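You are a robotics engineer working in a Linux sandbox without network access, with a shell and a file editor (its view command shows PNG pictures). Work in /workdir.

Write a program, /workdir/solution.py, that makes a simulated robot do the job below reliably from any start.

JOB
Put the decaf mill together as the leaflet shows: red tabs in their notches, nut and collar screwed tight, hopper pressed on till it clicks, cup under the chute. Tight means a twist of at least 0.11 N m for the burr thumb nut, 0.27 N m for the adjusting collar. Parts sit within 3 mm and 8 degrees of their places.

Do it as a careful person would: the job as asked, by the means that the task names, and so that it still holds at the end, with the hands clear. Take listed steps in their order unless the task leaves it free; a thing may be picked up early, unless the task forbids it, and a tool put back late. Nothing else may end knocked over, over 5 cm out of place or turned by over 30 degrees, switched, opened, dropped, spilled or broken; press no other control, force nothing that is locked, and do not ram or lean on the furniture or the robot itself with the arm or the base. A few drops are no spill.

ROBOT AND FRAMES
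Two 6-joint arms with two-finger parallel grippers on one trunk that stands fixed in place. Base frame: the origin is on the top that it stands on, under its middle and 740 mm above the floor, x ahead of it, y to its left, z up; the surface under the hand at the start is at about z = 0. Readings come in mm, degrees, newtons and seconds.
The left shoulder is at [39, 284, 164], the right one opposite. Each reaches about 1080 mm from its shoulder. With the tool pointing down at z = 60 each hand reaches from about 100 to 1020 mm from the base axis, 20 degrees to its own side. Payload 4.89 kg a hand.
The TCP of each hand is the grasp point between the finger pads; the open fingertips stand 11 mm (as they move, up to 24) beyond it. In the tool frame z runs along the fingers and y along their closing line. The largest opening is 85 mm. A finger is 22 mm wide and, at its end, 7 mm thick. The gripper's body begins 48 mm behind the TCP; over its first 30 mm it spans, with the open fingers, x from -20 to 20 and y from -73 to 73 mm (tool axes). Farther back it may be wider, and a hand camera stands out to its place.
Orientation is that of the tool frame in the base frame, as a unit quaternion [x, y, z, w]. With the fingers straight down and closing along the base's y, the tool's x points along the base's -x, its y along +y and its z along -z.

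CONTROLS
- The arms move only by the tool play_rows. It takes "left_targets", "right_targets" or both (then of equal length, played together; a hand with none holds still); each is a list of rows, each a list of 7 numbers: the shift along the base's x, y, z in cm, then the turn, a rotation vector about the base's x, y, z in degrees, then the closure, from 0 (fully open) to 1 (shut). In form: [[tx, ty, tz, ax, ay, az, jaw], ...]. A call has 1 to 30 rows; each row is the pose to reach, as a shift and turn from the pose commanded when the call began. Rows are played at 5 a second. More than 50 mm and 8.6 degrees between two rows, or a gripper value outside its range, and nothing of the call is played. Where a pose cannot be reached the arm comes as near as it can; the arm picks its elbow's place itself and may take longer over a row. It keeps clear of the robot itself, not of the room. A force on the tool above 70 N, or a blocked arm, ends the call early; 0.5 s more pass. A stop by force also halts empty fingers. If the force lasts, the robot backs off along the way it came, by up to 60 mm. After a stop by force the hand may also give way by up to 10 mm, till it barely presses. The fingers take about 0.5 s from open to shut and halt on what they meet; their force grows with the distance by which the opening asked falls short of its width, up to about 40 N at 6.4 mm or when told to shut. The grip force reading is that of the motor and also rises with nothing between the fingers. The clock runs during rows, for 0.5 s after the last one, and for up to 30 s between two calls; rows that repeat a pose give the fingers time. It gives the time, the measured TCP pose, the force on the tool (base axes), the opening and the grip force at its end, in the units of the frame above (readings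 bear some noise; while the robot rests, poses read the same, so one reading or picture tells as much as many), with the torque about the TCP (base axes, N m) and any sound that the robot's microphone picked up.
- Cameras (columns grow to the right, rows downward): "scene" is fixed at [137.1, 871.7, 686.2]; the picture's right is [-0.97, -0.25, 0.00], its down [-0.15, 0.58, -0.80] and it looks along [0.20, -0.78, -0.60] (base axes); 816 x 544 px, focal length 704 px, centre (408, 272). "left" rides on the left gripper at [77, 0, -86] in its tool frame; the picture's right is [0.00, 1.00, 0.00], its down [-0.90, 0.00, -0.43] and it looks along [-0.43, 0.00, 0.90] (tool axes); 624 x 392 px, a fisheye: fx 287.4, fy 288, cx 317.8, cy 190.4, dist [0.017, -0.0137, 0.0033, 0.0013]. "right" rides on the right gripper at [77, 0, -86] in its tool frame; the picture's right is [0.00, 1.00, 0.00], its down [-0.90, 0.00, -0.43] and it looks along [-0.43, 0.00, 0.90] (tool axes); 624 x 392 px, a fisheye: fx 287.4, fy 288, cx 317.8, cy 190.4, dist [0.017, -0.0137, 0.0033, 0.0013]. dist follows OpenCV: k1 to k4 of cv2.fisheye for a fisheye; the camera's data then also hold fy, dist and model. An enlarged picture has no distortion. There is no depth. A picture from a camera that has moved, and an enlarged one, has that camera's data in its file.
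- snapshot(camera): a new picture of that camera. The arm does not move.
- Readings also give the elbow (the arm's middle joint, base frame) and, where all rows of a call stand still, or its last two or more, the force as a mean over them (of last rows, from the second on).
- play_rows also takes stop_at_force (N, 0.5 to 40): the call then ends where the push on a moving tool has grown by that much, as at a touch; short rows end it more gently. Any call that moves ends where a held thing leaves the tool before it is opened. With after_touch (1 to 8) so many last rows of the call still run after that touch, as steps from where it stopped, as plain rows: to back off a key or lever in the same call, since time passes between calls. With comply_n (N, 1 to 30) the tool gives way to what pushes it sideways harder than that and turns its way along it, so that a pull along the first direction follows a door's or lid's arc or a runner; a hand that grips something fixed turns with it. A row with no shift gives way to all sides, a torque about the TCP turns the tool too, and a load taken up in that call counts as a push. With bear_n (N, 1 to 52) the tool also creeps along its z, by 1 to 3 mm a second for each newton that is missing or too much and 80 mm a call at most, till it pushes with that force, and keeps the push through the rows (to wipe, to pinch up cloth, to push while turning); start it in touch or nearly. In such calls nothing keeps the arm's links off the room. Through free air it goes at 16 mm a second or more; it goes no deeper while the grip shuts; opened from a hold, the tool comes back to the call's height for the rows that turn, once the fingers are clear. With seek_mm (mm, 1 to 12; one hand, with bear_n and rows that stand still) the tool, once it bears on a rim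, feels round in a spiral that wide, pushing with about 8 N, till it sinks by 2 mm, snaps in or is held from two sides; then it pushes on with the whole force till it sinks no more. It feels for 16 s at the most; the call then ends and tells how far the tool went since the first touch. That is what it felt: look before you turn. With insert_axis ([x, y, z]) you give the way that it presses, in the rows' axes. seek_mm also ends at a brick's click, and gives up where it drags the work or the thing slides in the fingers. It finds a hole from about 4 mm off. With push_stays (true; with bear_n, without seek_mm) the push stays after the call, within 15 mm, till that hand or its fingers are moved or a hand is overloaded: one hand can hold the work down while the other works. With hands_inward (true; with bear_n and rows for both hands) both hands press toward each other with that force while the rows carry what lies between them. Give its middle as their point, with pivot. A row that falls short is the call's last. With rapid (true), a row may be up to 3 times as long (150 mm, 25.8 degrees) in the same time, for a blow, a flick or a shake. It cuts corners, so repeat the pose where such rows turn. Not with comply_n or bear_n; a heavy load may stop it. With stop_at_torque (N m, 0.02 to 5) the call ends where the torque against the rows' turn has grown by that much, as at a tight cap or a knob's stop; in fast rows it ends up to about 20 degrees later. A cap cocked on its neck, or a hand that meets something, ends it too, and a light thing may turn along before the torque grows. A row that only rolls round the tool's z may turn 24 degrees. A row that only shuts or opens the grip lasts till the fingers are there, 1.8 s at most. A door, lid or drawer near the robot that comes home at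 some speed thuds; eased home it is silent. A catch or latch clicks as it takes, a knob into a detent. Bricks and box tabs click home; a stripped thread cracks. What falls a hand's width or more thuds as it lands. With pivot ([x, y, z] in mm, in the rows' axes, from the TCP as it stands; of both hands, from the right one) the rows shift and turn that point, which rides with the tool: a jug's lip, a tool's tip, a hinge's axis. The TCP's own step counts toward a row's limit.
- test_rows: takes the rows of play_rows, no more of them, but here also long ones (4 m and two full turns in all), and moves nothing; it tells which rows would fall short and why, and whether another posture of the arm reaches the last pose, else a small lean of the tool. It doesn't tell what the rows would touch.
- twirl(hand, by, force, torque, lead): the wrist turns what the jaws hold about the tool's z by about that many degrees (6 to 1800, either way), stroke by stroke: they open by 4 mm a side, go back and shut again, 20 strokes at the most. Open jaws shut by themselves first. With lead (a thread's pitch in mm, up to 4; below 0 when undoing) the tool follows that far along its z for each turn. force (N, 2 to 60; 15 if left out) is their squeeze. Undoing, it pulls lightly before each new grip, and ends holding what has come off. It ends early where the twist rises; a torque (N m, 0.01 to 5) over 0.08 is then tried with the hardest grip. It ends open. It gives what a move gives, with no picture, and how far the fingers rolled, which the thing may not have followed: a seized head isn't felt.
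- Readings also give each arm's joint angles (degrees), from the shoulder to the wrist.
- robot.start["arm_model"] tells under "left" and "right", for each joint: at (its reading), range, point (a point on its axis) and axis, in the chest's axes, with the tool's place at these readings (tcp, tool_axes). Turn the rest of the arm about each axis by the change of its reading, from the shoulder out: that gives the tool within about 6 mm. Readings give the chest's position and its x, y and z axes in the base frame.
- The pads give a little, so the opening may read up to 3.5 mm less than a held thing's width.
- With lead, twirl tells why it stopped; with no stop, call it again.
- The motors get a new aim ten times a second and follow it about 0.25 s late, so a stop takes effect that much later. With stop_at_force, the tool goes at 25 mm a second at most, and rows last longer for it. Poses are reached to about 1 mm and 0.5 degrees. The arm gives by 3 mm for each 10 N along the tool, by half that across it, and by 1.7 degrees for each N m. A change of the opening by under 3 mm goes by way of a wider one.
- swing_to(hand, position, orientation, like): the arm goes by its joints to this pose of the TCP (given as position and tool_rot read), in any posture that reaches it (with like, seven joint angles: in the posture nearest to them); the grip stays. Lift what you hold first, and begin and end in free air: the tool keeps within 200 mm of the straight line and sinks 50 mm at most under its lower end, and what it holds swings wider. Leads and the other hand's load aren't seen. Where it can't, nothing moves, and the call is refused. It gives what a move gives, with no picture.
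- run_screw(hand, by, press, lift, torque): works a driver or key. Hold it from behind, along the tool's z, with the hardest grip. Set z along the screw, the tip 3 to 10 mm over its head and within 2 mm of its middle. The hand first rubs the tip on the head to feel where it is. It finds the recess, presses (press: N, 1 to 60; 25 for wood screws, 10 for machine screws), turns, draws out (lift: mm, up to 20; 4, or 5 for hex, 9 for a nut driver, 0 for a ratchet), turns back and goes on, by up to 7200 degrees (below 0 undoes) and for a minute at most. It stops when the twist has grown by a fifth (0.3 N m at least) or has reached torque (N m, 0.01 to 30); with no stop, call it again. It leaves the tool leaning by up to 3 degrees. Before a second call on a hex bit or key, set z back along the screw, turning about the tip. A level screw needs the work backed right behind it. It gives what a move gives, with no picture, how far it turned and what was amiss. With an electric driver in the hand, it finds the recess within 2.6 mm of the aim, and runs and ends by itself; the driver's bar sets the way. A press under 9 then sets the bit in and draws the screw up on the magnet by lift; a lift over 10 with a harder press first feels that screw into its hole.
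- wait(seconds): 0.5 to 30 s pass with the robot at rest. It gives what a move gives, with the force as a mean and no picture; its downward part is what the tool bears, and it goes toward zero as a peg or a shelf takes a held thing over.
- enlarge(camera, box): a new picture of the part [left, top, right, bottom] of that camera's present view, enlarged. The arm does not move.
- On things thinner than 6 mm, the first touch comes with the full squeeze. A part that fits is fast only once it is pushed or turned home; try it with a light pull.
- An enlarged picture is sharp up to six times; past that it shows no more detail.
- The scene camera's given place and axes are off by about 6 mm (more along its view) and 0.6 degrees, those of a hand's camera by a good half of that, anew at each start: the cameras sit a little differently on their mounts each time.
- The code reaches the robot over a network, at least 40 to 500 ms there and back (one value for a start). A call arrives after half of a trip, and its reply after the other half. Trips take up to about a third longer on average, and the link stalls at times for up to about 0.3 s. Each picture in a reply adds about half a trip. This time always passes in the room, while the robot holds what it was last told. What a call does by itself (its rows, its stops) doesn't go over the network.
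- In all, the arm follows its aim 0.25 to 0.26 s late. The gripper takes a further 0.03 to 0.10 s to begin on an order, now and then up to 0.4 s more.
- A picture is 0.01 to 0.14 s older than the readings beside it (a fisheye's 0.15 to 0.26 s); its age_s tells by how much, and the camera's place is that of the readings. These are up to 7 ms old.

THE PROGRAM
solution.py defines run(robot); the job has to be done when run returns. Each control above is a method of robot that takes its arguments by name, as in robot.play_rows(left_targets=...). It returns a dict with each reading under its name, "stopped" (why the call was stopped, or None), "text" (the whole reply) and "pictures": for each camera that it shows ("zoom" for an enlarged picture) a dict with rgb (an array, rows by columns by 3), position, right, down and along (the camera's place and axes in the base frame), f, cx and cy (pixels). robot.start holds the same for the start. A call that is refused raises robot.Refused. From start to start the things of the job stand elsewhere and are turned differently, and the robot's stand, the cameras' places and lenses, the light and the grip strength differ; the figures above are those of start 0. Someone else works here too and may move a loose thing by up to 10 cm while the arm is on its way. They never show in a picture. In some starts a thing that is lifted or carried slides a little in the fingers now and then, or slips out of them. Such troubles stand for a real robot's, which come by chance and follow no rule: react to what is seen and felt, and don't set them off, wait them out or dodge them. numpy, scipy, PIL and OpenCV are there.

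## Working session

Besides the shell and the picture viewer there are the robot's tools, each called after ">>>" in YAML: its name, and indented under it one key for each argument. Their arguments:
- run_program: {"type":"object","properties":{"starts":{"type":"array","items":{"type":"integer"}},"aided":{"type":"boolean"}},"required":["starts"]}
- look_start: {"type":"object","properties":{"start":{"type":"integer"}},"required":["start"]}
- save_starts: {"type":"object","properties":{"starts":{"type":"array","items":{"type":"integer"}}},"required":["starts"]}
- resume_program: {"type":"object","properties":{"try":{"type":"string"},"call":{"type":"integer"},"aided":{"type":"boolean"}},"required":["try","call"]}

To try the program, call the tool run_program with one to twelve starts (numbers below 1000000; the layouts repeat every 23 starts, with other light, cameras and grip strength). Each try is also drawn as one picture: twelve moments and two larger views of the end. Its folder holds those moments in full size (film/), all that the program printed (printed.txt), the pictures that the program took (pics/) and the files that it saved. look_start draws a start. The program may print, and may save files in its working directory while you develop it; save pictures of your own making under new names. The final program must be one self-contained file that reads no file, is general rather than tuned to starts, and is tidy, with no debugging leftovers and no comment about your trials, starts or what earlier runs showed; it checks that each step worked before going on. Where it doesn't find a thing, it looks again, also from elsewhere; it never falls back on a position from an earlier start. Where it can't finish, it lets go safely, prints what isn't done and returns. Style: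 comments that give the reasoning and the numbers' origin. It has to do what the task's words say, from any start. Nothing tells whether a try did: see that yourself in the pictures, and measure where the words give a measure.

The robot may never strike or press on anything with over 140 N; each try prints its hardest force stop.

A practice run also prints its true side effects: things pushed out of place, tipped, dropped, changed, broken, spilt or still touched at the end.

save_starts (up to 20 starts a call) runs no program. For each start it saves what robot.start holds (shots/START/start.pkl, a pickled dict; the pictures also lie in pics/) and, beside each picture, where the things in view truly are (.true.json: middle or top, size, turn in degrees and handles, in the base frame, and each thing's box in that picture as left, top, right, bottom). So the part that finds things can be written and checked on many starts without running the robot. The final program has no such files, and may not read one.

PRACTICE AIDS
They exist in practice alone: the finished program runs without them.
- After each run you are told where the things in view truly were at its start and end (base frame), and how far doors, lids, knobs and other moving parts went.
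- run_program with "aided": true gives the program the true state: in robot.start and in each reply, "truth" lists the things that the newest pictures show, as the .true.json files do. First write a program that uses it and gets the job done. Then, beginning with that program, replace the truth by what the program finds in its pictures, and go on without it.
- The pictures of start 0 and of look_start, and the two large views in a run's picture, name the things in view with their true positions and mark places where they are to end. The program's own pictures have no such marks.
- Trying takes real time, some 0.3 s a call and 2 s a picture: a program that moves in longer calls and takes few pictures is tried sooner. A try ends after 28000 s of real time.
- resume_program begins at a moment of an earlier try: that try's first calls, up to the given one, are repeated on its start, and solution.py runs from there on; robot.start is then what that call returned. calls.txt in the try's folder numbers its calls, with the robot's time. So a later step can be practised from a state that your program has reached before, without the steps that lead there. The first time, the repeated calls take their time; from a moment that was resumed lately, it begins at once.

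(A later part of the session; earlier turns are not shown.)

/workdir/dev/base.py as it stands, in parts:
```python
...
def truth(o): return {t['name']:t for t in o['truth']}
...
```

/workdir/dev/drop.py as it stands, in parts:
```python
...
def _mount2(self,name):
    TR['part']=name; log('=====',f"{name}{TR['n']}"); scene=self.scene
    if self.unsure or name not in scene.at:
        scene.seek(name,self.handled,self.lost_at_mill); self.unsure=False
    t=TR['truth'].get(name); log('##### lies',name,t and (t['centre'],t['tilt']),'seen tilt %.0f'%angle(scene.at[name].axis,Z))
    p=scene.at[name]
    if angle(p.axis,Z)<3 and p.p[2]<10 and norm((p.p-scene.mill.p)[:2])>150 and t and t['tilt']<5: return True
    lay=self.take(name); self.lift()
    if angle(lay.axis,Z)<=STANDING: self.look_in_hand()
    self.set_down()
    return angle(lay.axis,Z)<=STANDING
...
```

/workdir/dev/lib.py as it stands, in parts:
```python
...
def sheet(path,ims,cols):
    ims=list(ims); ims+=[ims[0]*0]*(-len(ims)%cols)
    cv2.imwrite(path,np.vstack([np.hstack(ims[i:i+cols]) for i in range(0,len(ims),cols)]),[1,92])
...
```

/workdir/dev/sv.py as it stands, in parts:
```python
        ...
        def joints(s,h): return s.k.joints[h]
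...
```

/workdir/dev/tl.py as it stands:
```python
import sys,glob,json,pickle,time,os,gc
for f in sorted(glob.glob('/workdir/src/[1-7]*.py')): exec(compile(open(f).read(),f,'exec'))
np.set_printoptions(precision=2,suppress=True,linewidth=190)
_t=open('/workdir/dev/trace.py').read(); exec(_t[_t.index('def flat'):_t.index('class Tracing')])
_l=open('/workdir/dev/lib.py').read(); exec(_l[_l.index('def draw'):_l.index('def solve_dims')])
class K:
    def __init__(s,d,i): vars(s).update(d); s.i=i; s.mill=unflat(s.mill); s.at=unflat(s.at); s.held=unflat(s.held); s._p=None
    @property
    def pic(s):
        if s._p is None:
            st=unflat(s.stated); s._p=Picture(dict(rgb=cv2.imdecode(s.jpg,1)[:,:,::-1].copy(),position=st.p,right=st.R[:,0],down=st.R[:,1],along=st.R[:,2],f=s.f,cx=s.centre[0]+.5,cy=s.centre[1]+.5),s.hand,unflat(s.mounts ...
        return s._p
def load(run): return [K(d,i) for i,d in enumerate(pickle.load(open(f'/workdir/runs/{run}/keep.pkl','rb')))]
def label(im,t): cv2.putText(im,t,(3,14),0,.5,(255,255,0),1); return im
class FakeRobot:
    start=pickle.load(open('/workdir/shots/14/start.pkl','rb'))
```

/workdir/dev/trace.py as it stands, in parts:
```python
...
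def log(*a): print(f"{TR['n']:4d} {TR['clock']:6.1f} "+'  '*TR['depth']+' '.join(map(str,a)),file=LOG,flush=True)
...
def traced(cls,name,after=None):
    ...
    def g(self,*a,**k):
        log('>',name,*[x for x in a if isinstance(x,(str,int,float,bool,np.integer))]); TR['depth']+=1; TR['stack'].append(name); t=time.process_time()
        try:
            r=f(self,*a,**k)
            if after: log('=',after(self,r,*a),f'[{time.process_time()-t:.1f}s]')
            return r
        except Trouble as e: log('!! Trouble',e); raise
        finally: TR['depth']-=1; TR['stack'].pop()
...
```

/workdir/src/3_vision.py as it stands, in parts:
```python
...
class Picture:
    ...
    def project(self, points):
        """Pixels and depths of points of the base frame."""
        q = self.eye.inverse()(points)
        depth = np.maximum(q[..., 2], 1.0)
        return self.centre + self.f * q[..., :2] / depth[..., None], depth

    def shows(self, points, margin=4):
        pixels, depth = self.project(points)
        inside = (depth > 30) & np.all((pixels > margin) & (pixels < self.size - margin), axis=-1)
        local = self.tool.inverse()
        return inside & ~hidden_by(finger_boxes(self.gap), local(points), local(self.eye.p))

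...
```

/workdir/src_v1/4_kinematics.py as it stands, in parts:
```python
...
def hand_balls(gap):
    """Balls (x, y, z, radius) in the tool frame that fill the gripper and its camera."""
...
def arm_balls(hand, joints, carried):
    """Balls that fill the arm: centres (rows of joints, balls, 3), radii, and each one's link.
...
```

```bash
cd /workdir; for r in runs/030_*; do echo "# $r"; grep -E "#####|Trouble|MOVED|Traceback" $r/log.txt | sed -E 's/^ *([0-9]+) +[0-9.]+ +/\1 /; s/##### //; s/!! Trouble/!/' | awk '{k=$0; sub(/^[0-9]+ /,"",k); if(k!=p) print; p=k}' | sed -E 's/ at \[.*//; s/\.0//g; s/seen tilt/seen/' | cut -c1-110 | awk '/DROP|could not/{printf "\n"} {printf "%s | ", $0}'; echo; done | cut -c1-900
```

```text
# runs/030_start69

87 DROP hopper mill [ 30.3  16.4 191. ] | 120 lies hopper ([11, -91, 37], 69) seen 69 | 159 ! the right arm did not get where it was sent (None) | 190 lies hopper ([127, 212, 36], 0) seen 0 | 190 RESULT hopper True tries 2 time 244 ([127, 212, 36], 0) | 
211 DROP collar tilt 41 | 236 lies collar ([346, 419, 9], 0) seen 0 | 236 RESULT collar True tries 1 time 59 ([346, 419, 9], 0) | 
258 DROP cup mill [ 13.2   0.5 191. ] | 291 lies cup ([146, 51, 27], 90) seen 90 | 291 ! no hand can get at it | 315 lies cup ([146, 51, 27], 90) seen 89 | 315 ! no hand can get at it | 339 lies cup ([146, 51, 27], 90) seen 89 | 339 ! no hand can get at it | 363 lies cup ([146, 51, 27], 90) seen 89 | 393 lies cup ([286, 164, 36], 0) seen 0 | 393 RESULT cup True tries 5 time 317 ([286, 164, 36], 0) | 
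415 could not drop cone it slipped out of the fingers | 440 ! the cone burr is not where it was | 452 lies cone ([475, -3, 9], 0) seen 0 | 481 RESULT cone True tries 1 time 131 ([400, -211, 17], 0) | 
504 DROP seal mill [ -2.7 -28.4 191. ] | 522 lies seal ([365, 32, 138], 18) seen 19 | 541 ! the fingers met something on the way down | 567 lies seal ([365, 32, 138], 18) seen 19 | 596 RESULT seal True tries 2 time 175 ([261, -174, 13], 0) | 
618 DROP sweeper mill [ -3.3  15.8 191. ] | 650 ! the grounds sweeper is not where it was | 685 lies sweeper ([362, -16, 158], 55) seen 54 | 711 lies sweeper ([541, -275, 7], 0) seen 0 | 711 RESULT sweeper True tries 2 time 188 ([541, -275, 7], 0) | 
# runs/030_start71

87 could not drop cup it slipped out of the fingers | 120 lies cup ([331, -136, 34], 19) seen 18 | 147 RESULT cup True tries 1 time 135 ([540, -315, 28], 0) | 
167 could not drop sweeper it slipped out of the fingers | 200 lies sweeper ([413, 151, 15], 0) seen 0 | 200 RESULT sweeper True tries 1 time 81 ([413, 151, 15], 0) | 
219 DROP hopper mill [-41.5  -8.2 191. ] | 251 ! the small hopper is not where it was | 257 lies hopper ([495, -32, 37], 69) seen 69 | 284 lies hopper ([372, -234, 44], 0) seen 0 | 284 RESULT hopper True tries 2 time 137 ([372, -234, 44], 0) | 
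303 DROP collar tilt 53 | 328 lies collar ([223, 107, 17], 0) seen 0 | 328 RESULT collar True tries 1 time 59 ([223, 107, 17], 0) | 
347 DROP nut mill [ 35.7 -17.9 191. ] | 364 lies nut ([344, -20, 132], 0) seen 0 | 379 ! the fingers met something on the way down | 405 lies nut ([344, -20, 132], 0) seen 0 | 420 ! the fingers met something on the way down | 446 lies nut ([344, -20, 132], 0) seen 0 | 463 ! the fingers met something on the way down | 489 lies nut ([344, -20, 132], 0) seen 0 | 504 ! the fingers met something on the way down | 530 lies nut ([344, -20, 132], 0) seen 0 | 547 ! the fingers met something on the way down | 573 lies nut ([344, -20, 132], 0) seen 0 | 587 ! the fingers met something on the way down | 613 lies nut ([344, -20, 132], 0) seen 0 | 629 ! the fingers met something on the way down | 655 lies nut ([344, -20, 132], 0) seen 0 | 682 RESULT nut True tries 8 time 778 ([296, 245, 15], 0) | 
# runs/030_start72

91 DROP cup mill [-11.6  31.1 191. ] | 123 lies cup ([418, -179, 35], 90) seen 90 | 149 lies cup ([172, -209, 28], 0) seen 0 | 149 RESULT cup True tries 2 time 116 ([172, -209, 28], 0) | 
170 DROP collar tilt 92 | 196 lies collar ([322, 232, 17], 180) seen 180 | 220 lies collar ([326, 350, 30], 91) seen 90 | 252 lies collar ([326, 346, 9], 0) seen 0 | 252 RESULT collar True tries 3 time 167 ([326, 346, 9], 0) | 
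271 DROP hopper tilt 43 | 297 lies hopper ([356, -191, 44], 0) seen 0 | 297 RESULT hopper True tries 1 time 57 ([356, -191, 44], 0) | 
318 DROP cone mill [  5.4   1.5 191. ] | 353 ! the cone burr is not where it was | 431 lies cone ([206, -195, 13], 102) seen 102 | 431 ! no hand can get at it | 455 lies cone ([206, -195, 13], 102) seen 99 | 455 ! no hand can get at it | 479 lies cone ([206, -195, 13], 102) seen 99 | 479 ! no hand can get at it | 503 lies cone ([206, -195, 13], 102) seen 99 | 503 ! no hand can get at it | 527 lies cone ([206, -195, 13], 102) seen 101 | 527 ! no hand can get at it | 551 lies cone ([206, -195, 13], 102) seen 99 | 551 ! no hand can get at it | 575 lies cone ([206, -195, 13], 102) seen 99 | 575 ! no hand can get at it | 599 lies cone ([206, -195, 13], 102) seen 99 | 599 ! no hand can get at it | 601 RESULT cone False tries 8 time 675 ([206, -195, 13], 102) | 
646 DROP ring mill [  3.   24.5 191. ] | 647 !! MOVED hopper [356, -191, 44] -> [361, -205, 44] since 646 | 648 !! MOVED cup [168, -212, 28] -> [163, -211, 28] since 647 | 679 ! the ring burr is not where it was | 727 lies ring ([385, -411, 25], 102) seen 102 | 755 lies ring ([355, 181, 26], 0) seen 0 | 755 RESULT ring True tries 2 time 236 ([355, 181, 26], 0) | 
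# runs/030_start73

87 DROP hopper mill [-21.6  -4.1 191. ] | 103 lies hopper ([474, -26, 170], 21) seen 21 | 133 RESULT hopper True tries 1 time 83 ([540, -314, 36], 0) | 
153 DROP cone mill [-19.8  -0.9 191. ] | 170 lies cone ([476, -18, 146], 0) seen 0 | 198 RESULT cone True tries 1 time 78 ([331, -174, 17], 0) | 
222 DROP cup tilt 47 | 248 lies cup ([108, -41, 27], 90) seen 90 | 248 ! no hand can get at it | 272 lies cup ([108, -41, 27], 90) seen 92 | 272 ! no hand can get at it | 296 lies cup ([108, -41, 27], 90) seen 90 | 296 ! no hand can get at it | 320 lies cup ([108, -41, 27], 90) seen 92 | 320 ! no hand can get at it | 344 lies cup ([108, -41, 27], 90) seen 92 | 344 ! no hand can get at it | 368 lies cup ([108, -41, 27], 90) seen 92 | 368 ! no hand can get at it | 392 lies cup ([108, -41, 27], 90) seen 90 | 392 ! no hand can get at it | 420 lies cup ([108, -41, 27], 90) seen 90 | 420 ! no hand can get at it | 422 RESULT cup False tries 8 time 523 ([108, -41, 27], 90) | 
466 DROP collar mill [ 26.8  -1.9 191. ] | 499 ! the adjusting collar is not where it was | 603 ! the adjusting collar is nowhere to be seen | 605 RESULT collar False tries 1 time 324 ([527, -15, 152], 45) | 
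# runs/030_start74

87 DROP hopper mill [-17.3  26.1 191. ] | 120 lies hopper ([350, -87, 41], 58) seen 58 | 147 lies hopper ([409, -167, 44], 0) seen 0 | 147 RESULT hopper True tries 2 time 126 ([409, -167, 44], 0) | 
168 DROP sweeper mill [ 14.4   0.3 191. ] | 184 lies sweeper ([339, 3, 141], 29) seen 28 | 212 RESULT sweeper True tries 1 time 83 ([121, 175, 7], 0) | 
235 DROP cup mill [ 32.5  23.3 191. ] | 268 lies cup ([126, -298, 28], 180) seen 179 | 293 lies cup ([119, -138, 27], 90) seen 90 | 318 lies cup ([122, -134, 28], 0) seen 0 | 318 RESULT cup True tries 3 time 183 ([122, -134, 28], 0) | 
339 DROP collar mill [-24.2  28.1 191. ] | 357 lies collar ([404, -26, 139], 14) seen 14 | 374 ! the fingers met something on the way down | 400 lies collar ([404, -26, 139], 14) seen 15 | 426 RESULT collar True tries 2 time 170 ([540, -279, 9], 0) | 
448 DROP lid mill [ -1.7  -0.6 191. ] | 481 lies lid ([407, 4, 158], 42) seen 53 | 481 ! no hand can get at it | 505 lies lid ([407, 4, 158], 42) seen 51 | 505 ! no hand can get at it | 532 ! the small hopper lid is not where it was | 547 lies lid ([407, 4, 158], 42) seen 53 | 547 ! no hand can get at it | 571 lies lid ([407, 4, 158], 42) seen 51 | 571 ! no hand can get at it | 598 ! the small hopper lid is not where it was | 618 ! the right camera cannot get a view | 646 ! the small hopper lid is not where it was | 695 ! the right camera cannot get a view | 701 ! the small hopper lid is nowhere to be seen | 703 RESULT lid False tries 5 time 615 ([405, 9, 159], 45) | 
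# runs/030_start78

88 DROP cup mill [ -0.1  -2.6 191. ] | 122 lies cup ([414, 147, 36], 180) seen 180 | 147 lies cup ([544, -106, 27], 90) seen 90 | 173 lies cup ([543, -119, 28], 0) seen 0 | 173 RESULT cup True tries 3 time 191 ([543, -119, 28], 0) | 
196 DROP collar mill [-33.4  -9.1 191. ] | 214 lies collar ([401, 22, 141], 15) seen 15 | 241 RESULT collar True tries 1 time 81 ([119, 139, 9], 0) | 
260 DROP hopper mill [ 19.1  24.7 191. ] | 295 lies hopper ([288, -130, 52], 167) seen 167 | 311 ! the fingers closed to 84 mm, not 80 | 337 lies hopper ([288, -131, 52], 167) seen 167 | 355 ! the fingers closed to 84 mm, not 80 | 381 lies hopper ([287, -128, 52], 167) seen 167 | 395 ! the fingers met something on the way down | 421 lies hopper ([287, -129, 52], 167) seen 167 | 448 lies hopper ([365, -203, 44], 70) seen 90 | 477 lies hopper ([370, -184, 44], 180) seen 0 | 484 ! the small hopper is not where it was | 508 lies hopper ([331, -227, 44], 180) seen 180 | 535 lies hopper ([514, -333, 37], 69) seen 90 | 541 ! the small hopper is not where it was | 543 RESULT hopper False tries 8 time 646 ([514, -333, 37], 69) | 
586 DROP cone mill [ -8.4  10.2 191. ] | 618 ! the cone burr is not where it was | 633 lies cone ([309, -398, 12], 120) seen 120 | 659 lies cone ([331, -350, 9], 0) seen 0 | 659 RESULT cone True tries 2 time 162 ([331, -350, 9], 0) | 
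# runs/030_start80

90 DROP hopper mill [-41.3  16.3 191. ] | 91 !! MOVED sweeper [468, -27, 7] -> [460, -4, 7] since 90 | 92 !! MOVED sweeper [460, -4, 7] -> [442, 44, 7] since 91 | 122 ! the small hopper is not where it was | 135 lies hopper ([463, -114, 36], 70) seen 110 | 162 lies hopper ([514, -128, 37], 69) seen 0 | 168 ! the small hopper is not where it was | 201 lies hopper ([514, -128, 37], 69) seen 69 | 229 lies hopper ([540, -164, 36], 0) seen 0 | 229 RESULT hopper True tries 4 time 306 ([540, -164, 36], 0) | 
251 DROP cone mill [ -3.7  11.3 191. ] | 284 ! the cone burr is not where it was | 305 lies cone ([307, -114, 9], 0) seen 0 | 332 RESULT cone True tries 1 time 167 ([399, -245, 17], 0) | 
353 DROP cup mill [ -4.5  -7.3 191. ] | 389 lies cup ([399, 220, 36], 0) seen 0 | 389 RESULT cup True tries 1 time 80 ([399, 220, 36], 0) | 
410 DROP sweeper mill [  5.3   9.5 191. ] | 427 lies sweeper ([350, -55, 143], 112) seen 113 | 447 ! the right hand was held up on its way (stopped in row 2 (right hand): the force on the tool changed by a | 449 ! the right hand was held up on its way (stopped in row 1 (right hand): the force on the tool changed by a | 480 lies sweeper ([264, -212, 15], 0) seen 0 | 480 RESULT sweeper True tries 2 time 140 ([264, -212, 15], 0) | 
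504 DROP seal mill [ 20.3  -8.6 191. ] | 520 lies seal ([344, -39, 150], 56) seen 56 | 545 lies seal ([121, -173, 5], 0) seen 0 | 545 RESULT seal True tries 2 time 76 ([121, -173, 5], 0) | 
569 DROP collar mill [ 15.6 -14.9 191. ] | 586 lies collar ([362, -42, 142], 0) seen 0 | 605 ! the right hand was held up on its way (stopped in row 2 (right hand): the force on the tool changed by a | 621 lies collar ([362, -42, 142], 0) seen 0 | 649 RESULT collar True tries 2 time 140 ([154, 140, 9], 0) | 
672 DROP lid mill [ 32.3 -30.4 191. ] | 706 lies lid ([174, 63, 14], 180) seen 180 | 733 lies lid ([507, -329, 14], 0) seen 90 | 740 ! the small hopper lid is not where it was | 764 lies lid ([507, -329, 14], 0) seen 0 | 764 RESULT lid True tries 3 time 218 ([507, -329, 14], 0) | 
# runs/030_start82
85 ! it slipped out of the fingers | 
85 could not drop cup it slipped out of the fingers | 110 ! the grounds cup is not where it was | 119 lies cup ([102, -89, 27], 90) seen 90 | 145 lies cup ([150, 161, 28], 0) seen 0 | 145 RESULT cup True tries 2 time 149 ([150, 161, 28], 0) | 165 ! it slipped out of the fingers | 
165 could not drop cone it slipped out of the fingers | 191 lies cone ([423, 250, 17], 0) seen 0 | 191 RESULT cone True tries 1 time 65 ([423, 250, 17], 0) | 
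213 could not drop hopper it slipped out of the fingers | 243 ! the small hopper is not where it was | 341 ! the small hopper is nowhere to be seen | 344 RESULT hopper False tries 1 time 340 ([498, -301, 37], 69) | 377 !! MOVED sweeper [138, -189, 7] -> [103, -141, 7] since 376 | 379 ! the grounds sweeper is not where it was | 
379 could not drop sweeper the grounds sweeper is not where it was | 406 lies sweeper ([103, -141, 7], 0) seen 0 | 406 RESULT sweeper True tries 1 time 62 ([103, -141, 7], 0) | 
425 could not drop lid it slipped out of the fingers | 456 lies lid ([383, -213, 22], 0) seen 0 | 456 RESULT lid True tries 1 time 79 ([383, -213, 22], 0) | 
478 DROP collar mill [ 17.3 -36.7 191. ] | 511 ! the adjusting collar is not where it was | 523 lies collar ([429, -272, 17], 180) seen 179 | 544 !! MOVED hopper [498, -301, 37] -> [492, -290, 36] since 543 | 544 ! the right hand was held up on its way (stopped in row 3 (right hand): the force on the tool changed by a | 549 ! the right hand was held up on its way (stopped in row 5 (right hand): the force on the tool changed by a | 582 ! the adjusting collar is not where it was | 685 ! the adjusting collar is nowhere to be seen | 688 RESULT collar False tries 2 time 550 ([505, -345, 30], 91) | 
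# runs/030_start83

85 DROP hopper mill [-10.  -37.4 191. ] | 117 lies hopper ([352, 96, 40], 59) seen 59 | 142 lies hopper ([119, 199, 36], 0) seen 0 | 142 RESULT hopper True tries 2 time 140 ([119, 199, 36], 0) | 
165 DROP sweeper mill [ 17.5   7.2 191. ] | 198 lies sweeper ([227, -50, 7], 0) seen 0 | 198 RESULT sweeper True tries 1 time 87 ([227, -50, 7], 0) | 
218 DROP cup mill [ 29.5  32.6 191. ] | 251 lies cup ([126, -9, 28], 0) seen 0 | 251 RESULT cup True tries 1 time 82 ([126, -9, 28], 0) | 
271 DROP cone mill [  9.1  -2.4 191. ] | 272 !! MOVED nut [307, 101, 7] -> [323, 103, 7] since 271 | 304 ! the cone burr is not where it was | 358 lies cone ([300, 101, 12], 120) seen 120 | 358 ! no hand can get at it | 382 lies cone ([300, 101, 12], 120) seen 120 | 382 ! no hand can get at it | 406 lies cone ([300, 101, 12], 120) seen 120 | 406 ! no hand can get at it | 430 lies cone ([300, 101, 12], 120) seen 120 | 430 ! no hand can get at it | 454 lies cone ([300, 101, 12], 120) seen 120 | 454 ! no hand can get at it | 478 lies cone ([300, 101, 12], 120) seen 120 | 478 ! no hand can get at it | 502 lies cone ([300, 101, 12], 120) seen 120 | 502 ! no hand can get at it | 526 lies cone ([300, 101, 12], 120) seen 120 | 526 ! no hand can get at it | 528 RESULT cone False tries 8 time 733 ([300, 101, 12], 120) | 
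# runs/030_start87

87 DROP hopper mill [-13.7  22.2 191. ] | 88 !! MOVED seal [455, -155, 13] -> [456, -161, 13] since 87 | 120 lies hopper ([470, -86, 41], 173) seen 173 | 146 lies hopper ([538, -291, 37], 69) seen 90 | 152 ! the small hopper is not where it was | 176 lies hopper ([538, -291, 37], 69) seen 69 | 202 lies hopper ([540, -304, 36], 0) seen 0 | 202 RESULT hopper True tries 4 time 249 ([540, -304, 36], 0) | 220 ! it slipped out of the fingers | 
220 could not drop collar it slipped out of the fingers | 245 lies collar ([425, 167, 17], 0) seen 0 | 272 RESULT collar True tries 1 time 109 ([121, 140, 9], 0) | 
293 DROP cup mill [ 26.6   9.4 191. ] | 327 lies cup ([191, -96, 28], 0) seen 0 | 327 RESULT cup True tries 1 time 70 ([191, -96, 28], 0) | 
348 DROP sweeper mill [ -0.6  -0.1 191. ] | 364 lies sweeper ([367, 36, 169], 27) seen 27 | 393 RESULT sweeper True tries 1 time 74 ([365, -349, 7], 0) | 
414 DROP seal mill [  8.8  -1.4 191. ] | 431 lies seal ([357, 36, 142], 0) seen 0 | 459 RESULT seal True tries 1 time 78 ([365, -174, 13], 0) | 
480 DROP cone mill [  8.    0.9 191. ] | 518 ! the cone burr is not where it was | 659 ! the cone burr is nowhere to be seen | 661 RESULT cone False tries 1 time 417 ([64, -12, 12], 120) | 
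# runs/030_start89

87 DROP cup mill [  4.7   2.3 191. ] | 120 lies cup ([-24, -89, 27], 90) seen 90 | 146 lies cup ([124, -110, 28], 0) seen 0 | 146 RESULT cup True tries 2 time 131 ([124, -110, 28], 0) | 165 ! it slipped out of the fingers | 
165 could not drop collar it slipped out of the fingers | 193 lies collar ([297, 222, 17], 0) seen 0 | 193 RESULT collar True tries 1 time 60 ([297, 222, 17], 0) | 
215 DROP hopper mill [-12.   13.8 191. ] | 233 lies hopper ([388, -15, 170], 22) seen 22 | 260 RESULT hopper True tries 1 time 81 ([365, -211, 44], 0) | 
280 could not drop sweeper it slipped out of the fingers | 305 lies sweeper ([253, 96, 11], 13) seen 13 | 332 RESULT sweeper True tries 1 time 101 ([537, -140, 7], 0) | 
354 DROP nut mill [  3.6   3.1 191. ] | 371 lies nut ([341, -43, 132], 0) seen 0 | 398 RESULT nut True tries 1 time 72 ([503, -315, 7], 0) | 
419 DROP cone mill [-28.2 -20.8 191. ] | 436 lies cone ([403, 35, 134], 0) seen 0 | 454 ! the fingers met something on the way down | 480 lies cone ([403, 35, 134], 0) seen 0 | 508 RESULT cone True tries 2 time 171 ([540, 0, 9], 0) | 
532 DROP seal mill [  2.1 -12.4 191. ] | 548 lies seal ([368, 16, 142], 0) seen 0 | 576 RESULT seal True tries 1 time 79 ([120, 175, 5], 0) | 
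```

```bash
cd /workdir; cat > dev/slips.py <<'E'
import glob,re,sys
for f in sorted(glob.glob('/workdir/runs/0[23]*/log.txt')):
    L=open(f).read().split('\n'); t0=None; part=''; p0=''
    for i,l in enumerate(L):
        m=re.match(r'\s*(\d+)\s+([\d.]+) ( *)(.*)',l)
        if not m: continue
        s=m.group(4)
        if s.startswith('> take'): part=s.split()[2]
        if s.startswith('= held') and len(m.group(3))<=2 and 'sup' not in s: t0=float(m.group(2)); n0=int(m.group(1)); p0=re.search(r'foot (\[[^\]]*\])',s).group(1)
        if 'left the tool' in s and s.startswith('.'):
            print(f.split('/')[-2],m.group(1),part,'dt %.1f'%(float(m.group(2))-t0),'calls',int(m.group(1))-n0,'from',p0,'at',re.search(r' p (\[[^\]]*\])',s).group(1),s.split(' p ')[0][:30],re.search(r'row \d+',s).group(0) if 'row ' in s else '')
E
python3 dev/slips.py; tail -5 runs/030_start72/log.txt | cut -c1-200
```

```text
026_start8 546 cup dt 8.3 calls 3 from [ 297.1 -172.4    8. ] at [ 284.3 -134.4  325.1] . play_ r 20  row 13
028_start2 248 collar dt 6.7 calls 3 from [288.  215.7   8. ] at [408.1  -1.6 231.6] . play_ l 13  row 12
028_start2 303 collar dt 3.9 calls 2 from [366.5  96.6   8. ] at [365.2  95.2 138. ] . play_ l 5  row 5
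028_start2 394 seal dt 5.8 calls 3 from [ 266.9 -375.     4. ] at [ 365.1 -277.8  198.2] . play_ l 14  row 8
028_start2 627 cup dt 5.0 calls 3 from [288.4 -39.3  14. ] at [264.5 -36.8 163.6] . play_ l 5  row 5
029_start54 206 ring dt 6.1 calls 3 from [ 95.7 270.4   4.9] at [ 88.8 270.5 155.9] . play_ r 13  row 1
029_start54 322 collar dt 5.8 calls 2 from [309.2 162.1   8. ] at [309.3 162.8 136.6] . play_ l 5  row 5
029_start54 412 seal dt 11.5 calls 4 from [ 123.1 -103.3    8. ] at [297.   37.5 230.3] . play_ r 12  row 12
029_start63 173 nut dt 5.4 calls 3 from [307.  205.6   8.1] at [307.9 -16.7 229.4] . play_ r 9  row 1
029_start64 126 cone dt 2.9 calls 2 from [245.3 235.6   8. ] at [245.6 235.4  60.5] . play_ l 5  row 3
029_start64 296 collar dt 4.0 calls 2 from [427.8 169.5   8. ] at [428.3 169.2 136.1] . play_ l 5  row 5
029_start67 373 lid dt 10.1 calls 4 from [ 295.3 -294.6    8. ] at [417.   13.2 303.4] . play_ r 15  row 15
030_start69 415 cone dt 5.6 calls 3 from [474.7  -0.5  -0. ] at [460.6 -91.5 146.8] . play_ l 13  row 8
030_start71 87 cup dt 5.9 calls 3 from [ 322.3 -169.8    8. ] at [ 344.3 -106.4  204.4] . play_ r 18  row 10
030_start71 167 sweeper dt 6.3 calls 3 from [398.2 262.7   8. ] at [402.   59.9 208.5] . play_ l 14  row 12
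030_start82 85 cup dt 3.7 calls 2 from [177.3 -98.7   0. ] at [ 174.  -100.8  163.5] . play_ r 6  row 6
030_start82 165 cone dt 4.6 calls 3 from [423.9 251.3   8. ] at [230.5 -57.3 398.9] . play_ r 4  row 1
030_start82 213 hopper dt 6.2 calls 3 from [ 550.8 -316.2    0. ] at [ 514.6 -149.   224.4] . play_ r 12  row 9
030_start82 425 lid dt 6.2 calls 3 from [ 355.7 -255.1    8. ] at [ 411.6 -152.1  203.7] . play_ r 13  row 10
030_start87 220 collar dt 3.2 calls 2 from [427.8 169.8   8. ] at [427.5 170.1 137.2] . play_ l 5  row 5
030_start89 165 collar dt 2.4 calls 2 from [301.6 243.2   8. ] at [301.5 243.8  53.5] . play_ l 5  row 2
030_start89 280 sweeper dt 4.0 calls 3 from [238.1 109.1   5.7] at [240.   97.4 148.1] . play_ l 25  row 3
 755 1630.8     . play_ r 4  p [335.3 194.7 127.9] F [0.7 0.7 0.4] gap 63.0  
 755 1630.8 ===== ring755
 755 1630.8 ##### lies ring ([355.0, 181.0, 26.0], 0) seen tilt 0
 755 1630.8 ##### RESULT ring True tries 2 time 236 ([355.0, 181.0, 26.0], 0)
 755 1630.8 END
```

View /workdir/runs/030_start72/film.png

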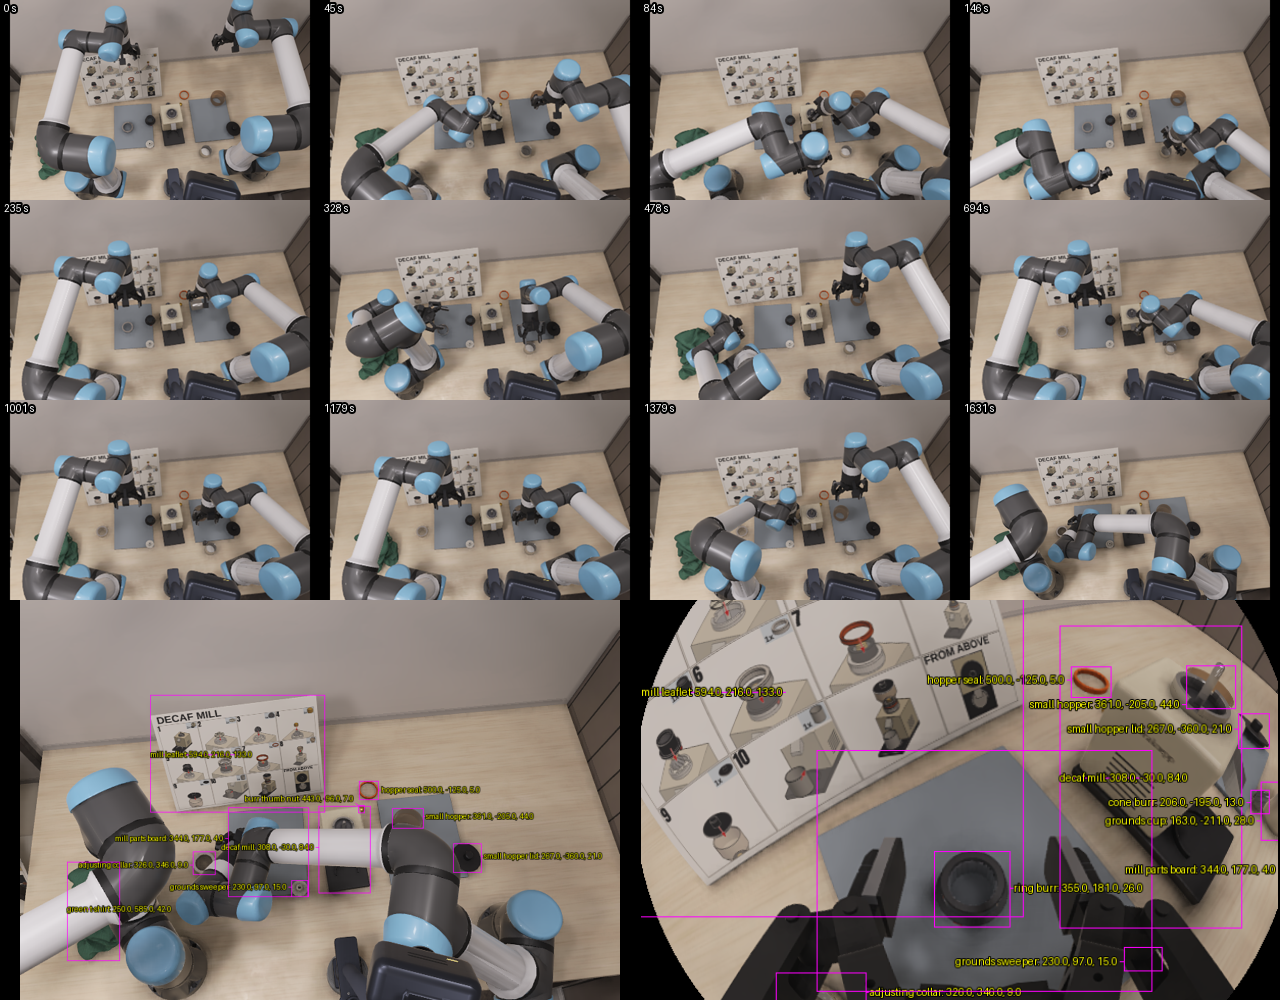

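```bash
cd /workdir; grep -h -A12 "t-shirt" shots/3/*.true.json shots/3/pics/*.true.json 2>/dev/null | head -40 | tr -d '\n ' | cut -c1-600; echo; cat > /tmp/a.py <<'E'
exec(open('/workdir/dev/tl.py').read())
ks=load('030_start72'); k=ks[-1]; print(k.n,k.joints)
c,r,l=arm_balls('left',k.joints['left'],hand_balls(85)); c=c[0]
for i in np.argsort(c[:,2]-r)[:14]: print(l[i],c[i],r[i],c[i,2]-r[i])
E
python3 /tmp/a.py; grep -E "play_ l" runs/030_start72/log.txt | tail -3 | cut -c1-150; python3 - <<'E'
import json,glob
seen={}
for f in glob.glob('/workdir/shots/*/**/*.true.json',recursive=True):
    d=json.load(open(f)); d=d if isinstance(d,list) else d.get('things',d)
    for t in d:
        if not any(w in t['name'] for w in ('mill','burr','grounds','hopper','collar')): seen[(int(f.split('/')[3])%23,t['name'])]=(t.get('centre') or t.get('middle'),t.get('size'))
for k in sorted(seen): print(k,seen[k])
E
```

```text
739 {'left': array([-51. , -25.2, 137.9,  95. ,  93.4, 169.8]), 'right': array([-20. , -22.6, 152.8, 144.8,  93.2,  12.1])}
0 [ 60. 420.  44.] 64.0 -20.0
0 [ 60.   420.    87.33] 64.0 23.33333333333333
0 [ 60.   420.   130.67] 64.0 66.66666666666666
0 [ 91.09 394.83 164.  ] 63.0 101.0
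0 [148.08 348.68 164.  ] 63.0 101.0
0 [119.58 371.75 164.  ] 63.0 101.0
0 [176.57 325.6  164.  ] 63.0 101.0
1 [167.25 333.15 164.  ] 56.0 108.0
0 [ 60. 420. 174.] 64.0 110.0
4 [313.85 470.13 127.39] 3.6 123.792053198438
4 [254.41 540.34 127.55] 3.6 123.95455752057357
4 [308.41 465.52 129.71] 3.6 126.11130141744516
4 [248.97 535.73 129.87] 3.6 126.27380573958072
4 [302.97 460.91 132.03] 3.6 128.4305496364523
 716 1562.1     . play_ l 20  p [281.1 439.9 137.3] F [-1.2  0.3 -0.3] gap 85.3  
 719 1566.3     . play_ l 12  p [280.7 502.4 136.8] F [-0.6  0.2  0.2] gap 85.3  
 748 1611.1     . play_ l 15  p [-12.1 812.3 399.3] F [ 0.2 -0.2 -0.1] gap 85.3  
```

```bash
cd /workdir; awk '$1>=640' runs/030_start72/log.txt | grep -E "play_ l|> |STOP" | cut -c1-170 | tail -50; python3 - <<'E'
import glob,re
for f in sorted(glob.glob('/workdir/shots/*/pics/*.true.json'))[:2]: print(f,open(f).read()[:300])
E
ls shots | tr '\n' ' '; grep -l -i "shirt" -r shots --include=*.json | head -30; grep -h -o '"name": "[^"]*"' -r shots --include=*.true.json | sort | uniq -c
```

```text
 658 1412.4     . play_ l 9  p [441.6 169.6 383.1] F [-0.4  0.1  0.3] gap 85.3  
 661 1413.5     > make_way right
 665 1420.0     > make_way right
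 669 1423.1     > make_way left
 670 1424.9     . play_ l 5  p [299.9 171.  377.7] F [-0.6 -0.6  0.1] gap 85.3  
 673 1425.9   > examine right ring
 673 1425.9     > make_way right
 676 1460.9     > make_way right
 679 1465.1   > examine left ring
 679 1465.1     > make_way left
 680 1472.4     . play_ l 21  p [276.3 437.  128.8] F [ 0.3  0.  -0.3] gap 85.3  
 682 1473.4     > make_way left
 683 1476.6     . play_ l 12  p [276.3 499.8 128.6] F [ 0.1 -0.1  0. ] gap 85.3  
 685 1477.6   > examine right ring
 685 1477.6     > make_way right
 689 1491.3     > make_way right
 692 1495.1   > find_on_mill ring
 692 1495.1     > make_way right
 695 1500.1     > make_way right
 698 1504.4   > survey ring True
 698 1504.4     > make_way left
 699 1514.4     . play_ l 30  p [401.4 264.7 395.1] F [-0.1  0.1 -0.5] gap 85.3  
 700 1515.2     . play_ l 1  p [400.4 259.4 400.1] F [ 0.1 -0.2  0.6] gap 85.3  
 703 1516.2     > make_way right
 707 1521.2     > make_way right
 711 1524.3     > make_way left
 712 1526.3     . play_ l 6  p [259.5 260.9 400.9] F [-0.5 -0.2 -0.1] gap 85.3  
 715 1527.4   > examine left ring
 715 1527.4     > make_way left
 716 1562.1     . play_ l 20  p [281.1 439.9 137.3] F [-1.2  0.3 -0.3] gap 85.3  
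 718 1563.2     > make_way left
 719 1566.3     . play_ l 12  p [280.7 502.4 136.8] F [-0.6  0.2  0.2] gap 85.3  
 721 1567.4   > examine right ring
 721 1567.4     > make_way right
 724 1574.0     > make_way right
 727 1578.2 > take ring
 727 1578.2   > choose_grasp ring
 727 1578.2   > examine right ring
 727 1578.2     > make_way right
 730 1582.6     > make_way right
 733 1586.8   > choose_grasp ring right
 733 1586.8   > make_way right
 735 1591.7   > allows right
 737 1595.1   > confirm right ring
 745 1604.2 > lift
 747 1606.9 > set_down
 747 1606.9   > make_way right
 748 1611.1     . play_ l 15  p [-12.1 812.3 399.3] F [ 0.2 -0.2 -0.1] gap 85.3  
 752 1627.2   . play_ r 12 {'stop_at_force': 3} p [352.8 183.6  33.4] F [0.7 0.1 0.2] gap 53.7 STOP stopped in row 9 (right hand): the force on the tool changed by as muc
 752 1627.2   > let_go
/workdir/shots/0/pics/000_left.true.json {"time_s": 0.0, "things": [{"name": "decaf mill", "centre": [324.0, 3.0, 84.0], "size": [110.0, 188.0, 167.0], "yaw": -92.0, "tilt": 0, "foot_top_z": [0.0, 167.0], "box": [49, -133, 247, 42]}, {"name": "grounds sweeper", "centre": [179.0, 43.0, 7.0], "size": [42.0, 40.0, 14.0], "yaw": 26.0, "tilt": 
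/workdir/shots/0/pics/000_right.true.json {"time_s": 0.0, "things": [{"name": "decaf mill", "centre": [324.0, 3.0, 84.0], "size": [110.0, 188.0, 167.0], "yaw": -92.0, "tilt": 0, "foot_top_z": [0.0, 167.0], "box": [409, -94, 581, 63]}, {"name": "grounds sweeper", "centre": [179.0, 43.0, 7.0], "size": [42.0, 40.0, 14.0], "yaw": 26.0, "tilt": 
0 1 10 11 12 13 14 15 16 17 18 19 2 20 21 22 3 4 5 6 7 8 9      69 "name": "adjusting collar"
     66 "name": "burr thumb nut"
     69 "name": "cone burr"
     69 "name": "decaf mill"
     69 "name": "grounds cup"
     69 "name": "grounds sweeper"
     69 "name": "hopper seal"
     51 "name": "mill fittings board"
     69 "name": "mill leaflet"
     45 "name": "mill parts board"
     69 "name": "ring burr"
     69 "name": "small hopper lid"
     69 "name": "small hopper"
```

```bash
cd /workdir; ls runs/030_start72 | grep -v cp_; ls runs/030_start72/pics | head -5; ls runs/030_start72/pics | wc -l; grep -l "shirt" -r runs/030_start7[12] runs/02[0-2]* 2>/dev/null | head -5; python3 - <<'E'
import pickle,glob
seen={}
for f in sorted(glob.glob('/workdir/runs/02*/truth.pkl')):
    d=pickle.load(open(f,'rb'))
    s=str(d)
    i=s.find('shirt')
    if i>=0: print(f,s[i-10:i+170])
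E
```

```text
calls.txt
film
film.png
keep.pkl
log.txt
pics
printed.txt
solution.py
000_left.json
000_left.png
000_right.json
000_right.png
000_scene.json
476
```

```bash
cd /workdir; ls runs/030_start72/film; ls runs/030_start72/pics | tail -4; cat > /tmp/a.py <<'E'
exec(open('/workdir/dev/tl.py').read())
ks=load('030_start72'); ims=[]
for k in ks:
    if 679<k.n<=685 or 715<k.n<=721: ims.append(label(cv2.resize(k.pic.rgb[:,:,::-1],(400,400)),str(k.n)))
fs=sorted(glob.glob('/workdir/runs/030_start72/film/*'))
im=cv2.imread(fs[11]); print(im.shape,fs[11])
ims.append(cv2.resize(im[200:544,0:344],(400,400))); im=cv2.imread(fs[0]); ims.append(cv2.resize(im[200:544,0:344],(400,400)))
sheet('/workdir/view/a.jpg',ims,3)
E
python3 /tmp/a.py
```

```text
00_0s.png
01_45s.png
02_84s.png
03_146s.png
04_235s.png
05_328s.png
06_478s.png
07_694s.png
08_1001s.png
09_1179s.png
10_1379s.png
11_1631s.png
789_zoom.json
789_zoom.png
795_zoom.json
795_zoom.png
(400, 640, 3) /workdir/runs/030_start72/film/11_1631s.png
```

View /workdir/view/a.jpg

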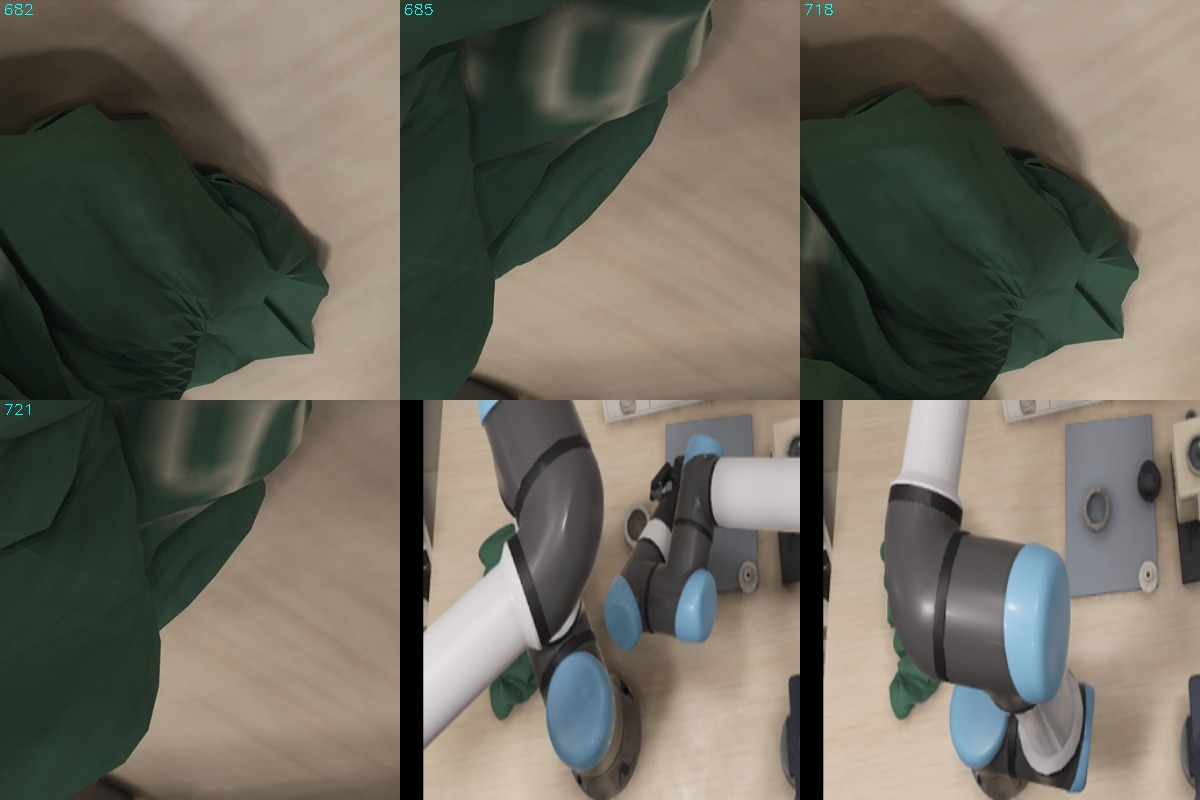

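```bash
cd /workdir
python3 dev/sv.py 030_start82 215 234 hopper 1 2>&1 | grep -v "^[a-z]* \[" ; grep -n "survey\|zoom" runs/030_start82/log.txt | awk '$2>=213 && $2<=260' | cut -c1-80 | head -20
```

```text
[(0.59, array([ 498., -296.,    0.]), 0), (0.54, array([402., -96.,  14.]), 0), (0.53, array([ 438., -100.,   14.]), 0), (0.51, array([530.,  72.,   0.]), 0)]
[(0.58, array([ 511.2 , -294.95,   12.9 ]), 30)]
[(0.52, array([415.51, -99.45,   6.68]), 15)]
[(0.57, array([ 451.51, -103.45,   20.68]), 15)]
[(0.45, array([528.55,  85.74,  12.9 ]), 30)]
[(0.66, array([ 489.32, -281.59,   81.84]), 155), (0.64, array([ 522.49, -284.  ,   66.46]), 115), (0.62, array([ 514.84, -329.17,   24.57]), 70), (0.6, array([ 452.31, -304.  ,   24.57]), 70)]
[(0.61, array([ 489.32, -281.59,   81.84]), 155)]
[(0.63, array([ 520.49, -286.  ,   66.46]), 115)]
[(0.59, array([ 514.84, -331.17,   24.57]), 70)]
[(0.61, array([ 454.31, -302.  ,   24.57]), 70)]
345: 218  512.3     . zoom r 59
348: 221  519.4     . zoom r 60
350: 221  519.4   > survey hopper True
353: 224  530.6     . zoom l 61
354: 225  530.6     . zoom l 62
357: 228  537.5     . zoom r 63
358: 229  537.5     . zoom r 64
361: 232  542.4     . zoom r 65
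362: 233  542.4     . zoom r 66
365: 236  547.5     . zoom l 67
366: 237  547.5     . zoom l 68
380: 240  583.8     . zoom r 69
383: 243  589.3     . zoom r 70
388: 246  595.1     . zoom r 71
391: 249  600.6     . zoom r 72
396: 252  606.9     . zoom r 73
399: 255  614.0     . zoom r 74
401: 255  614.0   > survey hopper True
404: 258  621.8     . zoom l 75
405: 259  621.8     . zoom l 76
```

```bash
cd /workdir; awk '$1>=221 && $1<=341' runs/030_start82/log.txt | grep -E "chances|> exam|Trouble" | cut -c1-250; cat > /tmp/a.py <<'E'
exec(open('/workdir/dev/tl.py').read())
ks=load('030_start82'); ims=[]
for k in ks:
    if 221<k.n<=300 and 'find_on' not in k.why:
        t=np.array(k.truth['hopper']['centre']); p=k.pic
        if not p.shows(t[None])[0]: continue
        u,d=p.project(t); h=int(75*p.f/d)
        im=cv2.getRectSubPix(p.rgb[:,:,::-1].copy(),(2*h,2*h),tuple(map(float,u)))
        ims.append(label(cv2.resize(im,(330,330)),f'{k.n} {k.why[-8:]}'))
print(ks[70].truth['hopper'])
sheet('/workdir/view/a.jpg',ims[:12],4)
E
python3 /tmp/a.py
```

```text
 237  547.5     = mill [426.1 -65.5  -0. ] head -1.6 err [ 0.  -0.4] dyaw 0.4 boards 2 chances [array([ 407.3, -159.7,   39.9]), array([ 518.5, -294. ,   74.5])]
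 237  547.5   > examine right hopper
 243  589.3     !! Trouble the small hopper is not where it was
 243  589.3   > examine right hopper
 249  600.6     !! Trouble the small hopper is not where it was
 271  637.4     = mill [426.1 -65.5  -0. ] head -1.6 err [ 0.  -0.4] dyaw 0.4 boards 2 chances [array([ 416. , -165.7,   24.6]), array([ 498. , -310. ,   71.7]), array([294.8, 444.8,  32.6])]
 271  637.4   > examine right hopper
 280  688.7     !! Trouble the small hopper is not where it was
 280  688.7   > examine right hopper
 286  700.2     !! Trouble the small hopper is not where it was
 286  700.2   > examine left hopper
 292  714.1     !! Trouble the small hopper is not where it was
 317  759.1     = mill [426.1 -65.5  -0. ] head -1.6 err [ 0.  -0.4] dyaw 0.4 boards 2 chances [array([ 112.6, -403.7,   12.9]), array([110.6, 389.7,  12.9]), array([388., -42.,   0.])]
 317  759.1   > examine right hopper
 323  801.2     !! Trouble the small hopper is not where it was
 323  801.2   > examine left hopper
 329  814.9     !! Trouble the small hopper is not where it was
 329  814.9   > examine right hopper
 335  829.5     !! Trouble the small hopper is not where it was
 341  840.8   !! Trouble the small hopper is nowhere to be seen
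{'name': 'small hopper', 'centre': [498.0, -301.0, 37.0], 'size': [77.0, 77.0, 72.0], 'yaw': 137.0, 'tilt': 69, 'foot_top_z': [-12.0, 86.0], 'n': 243}
```

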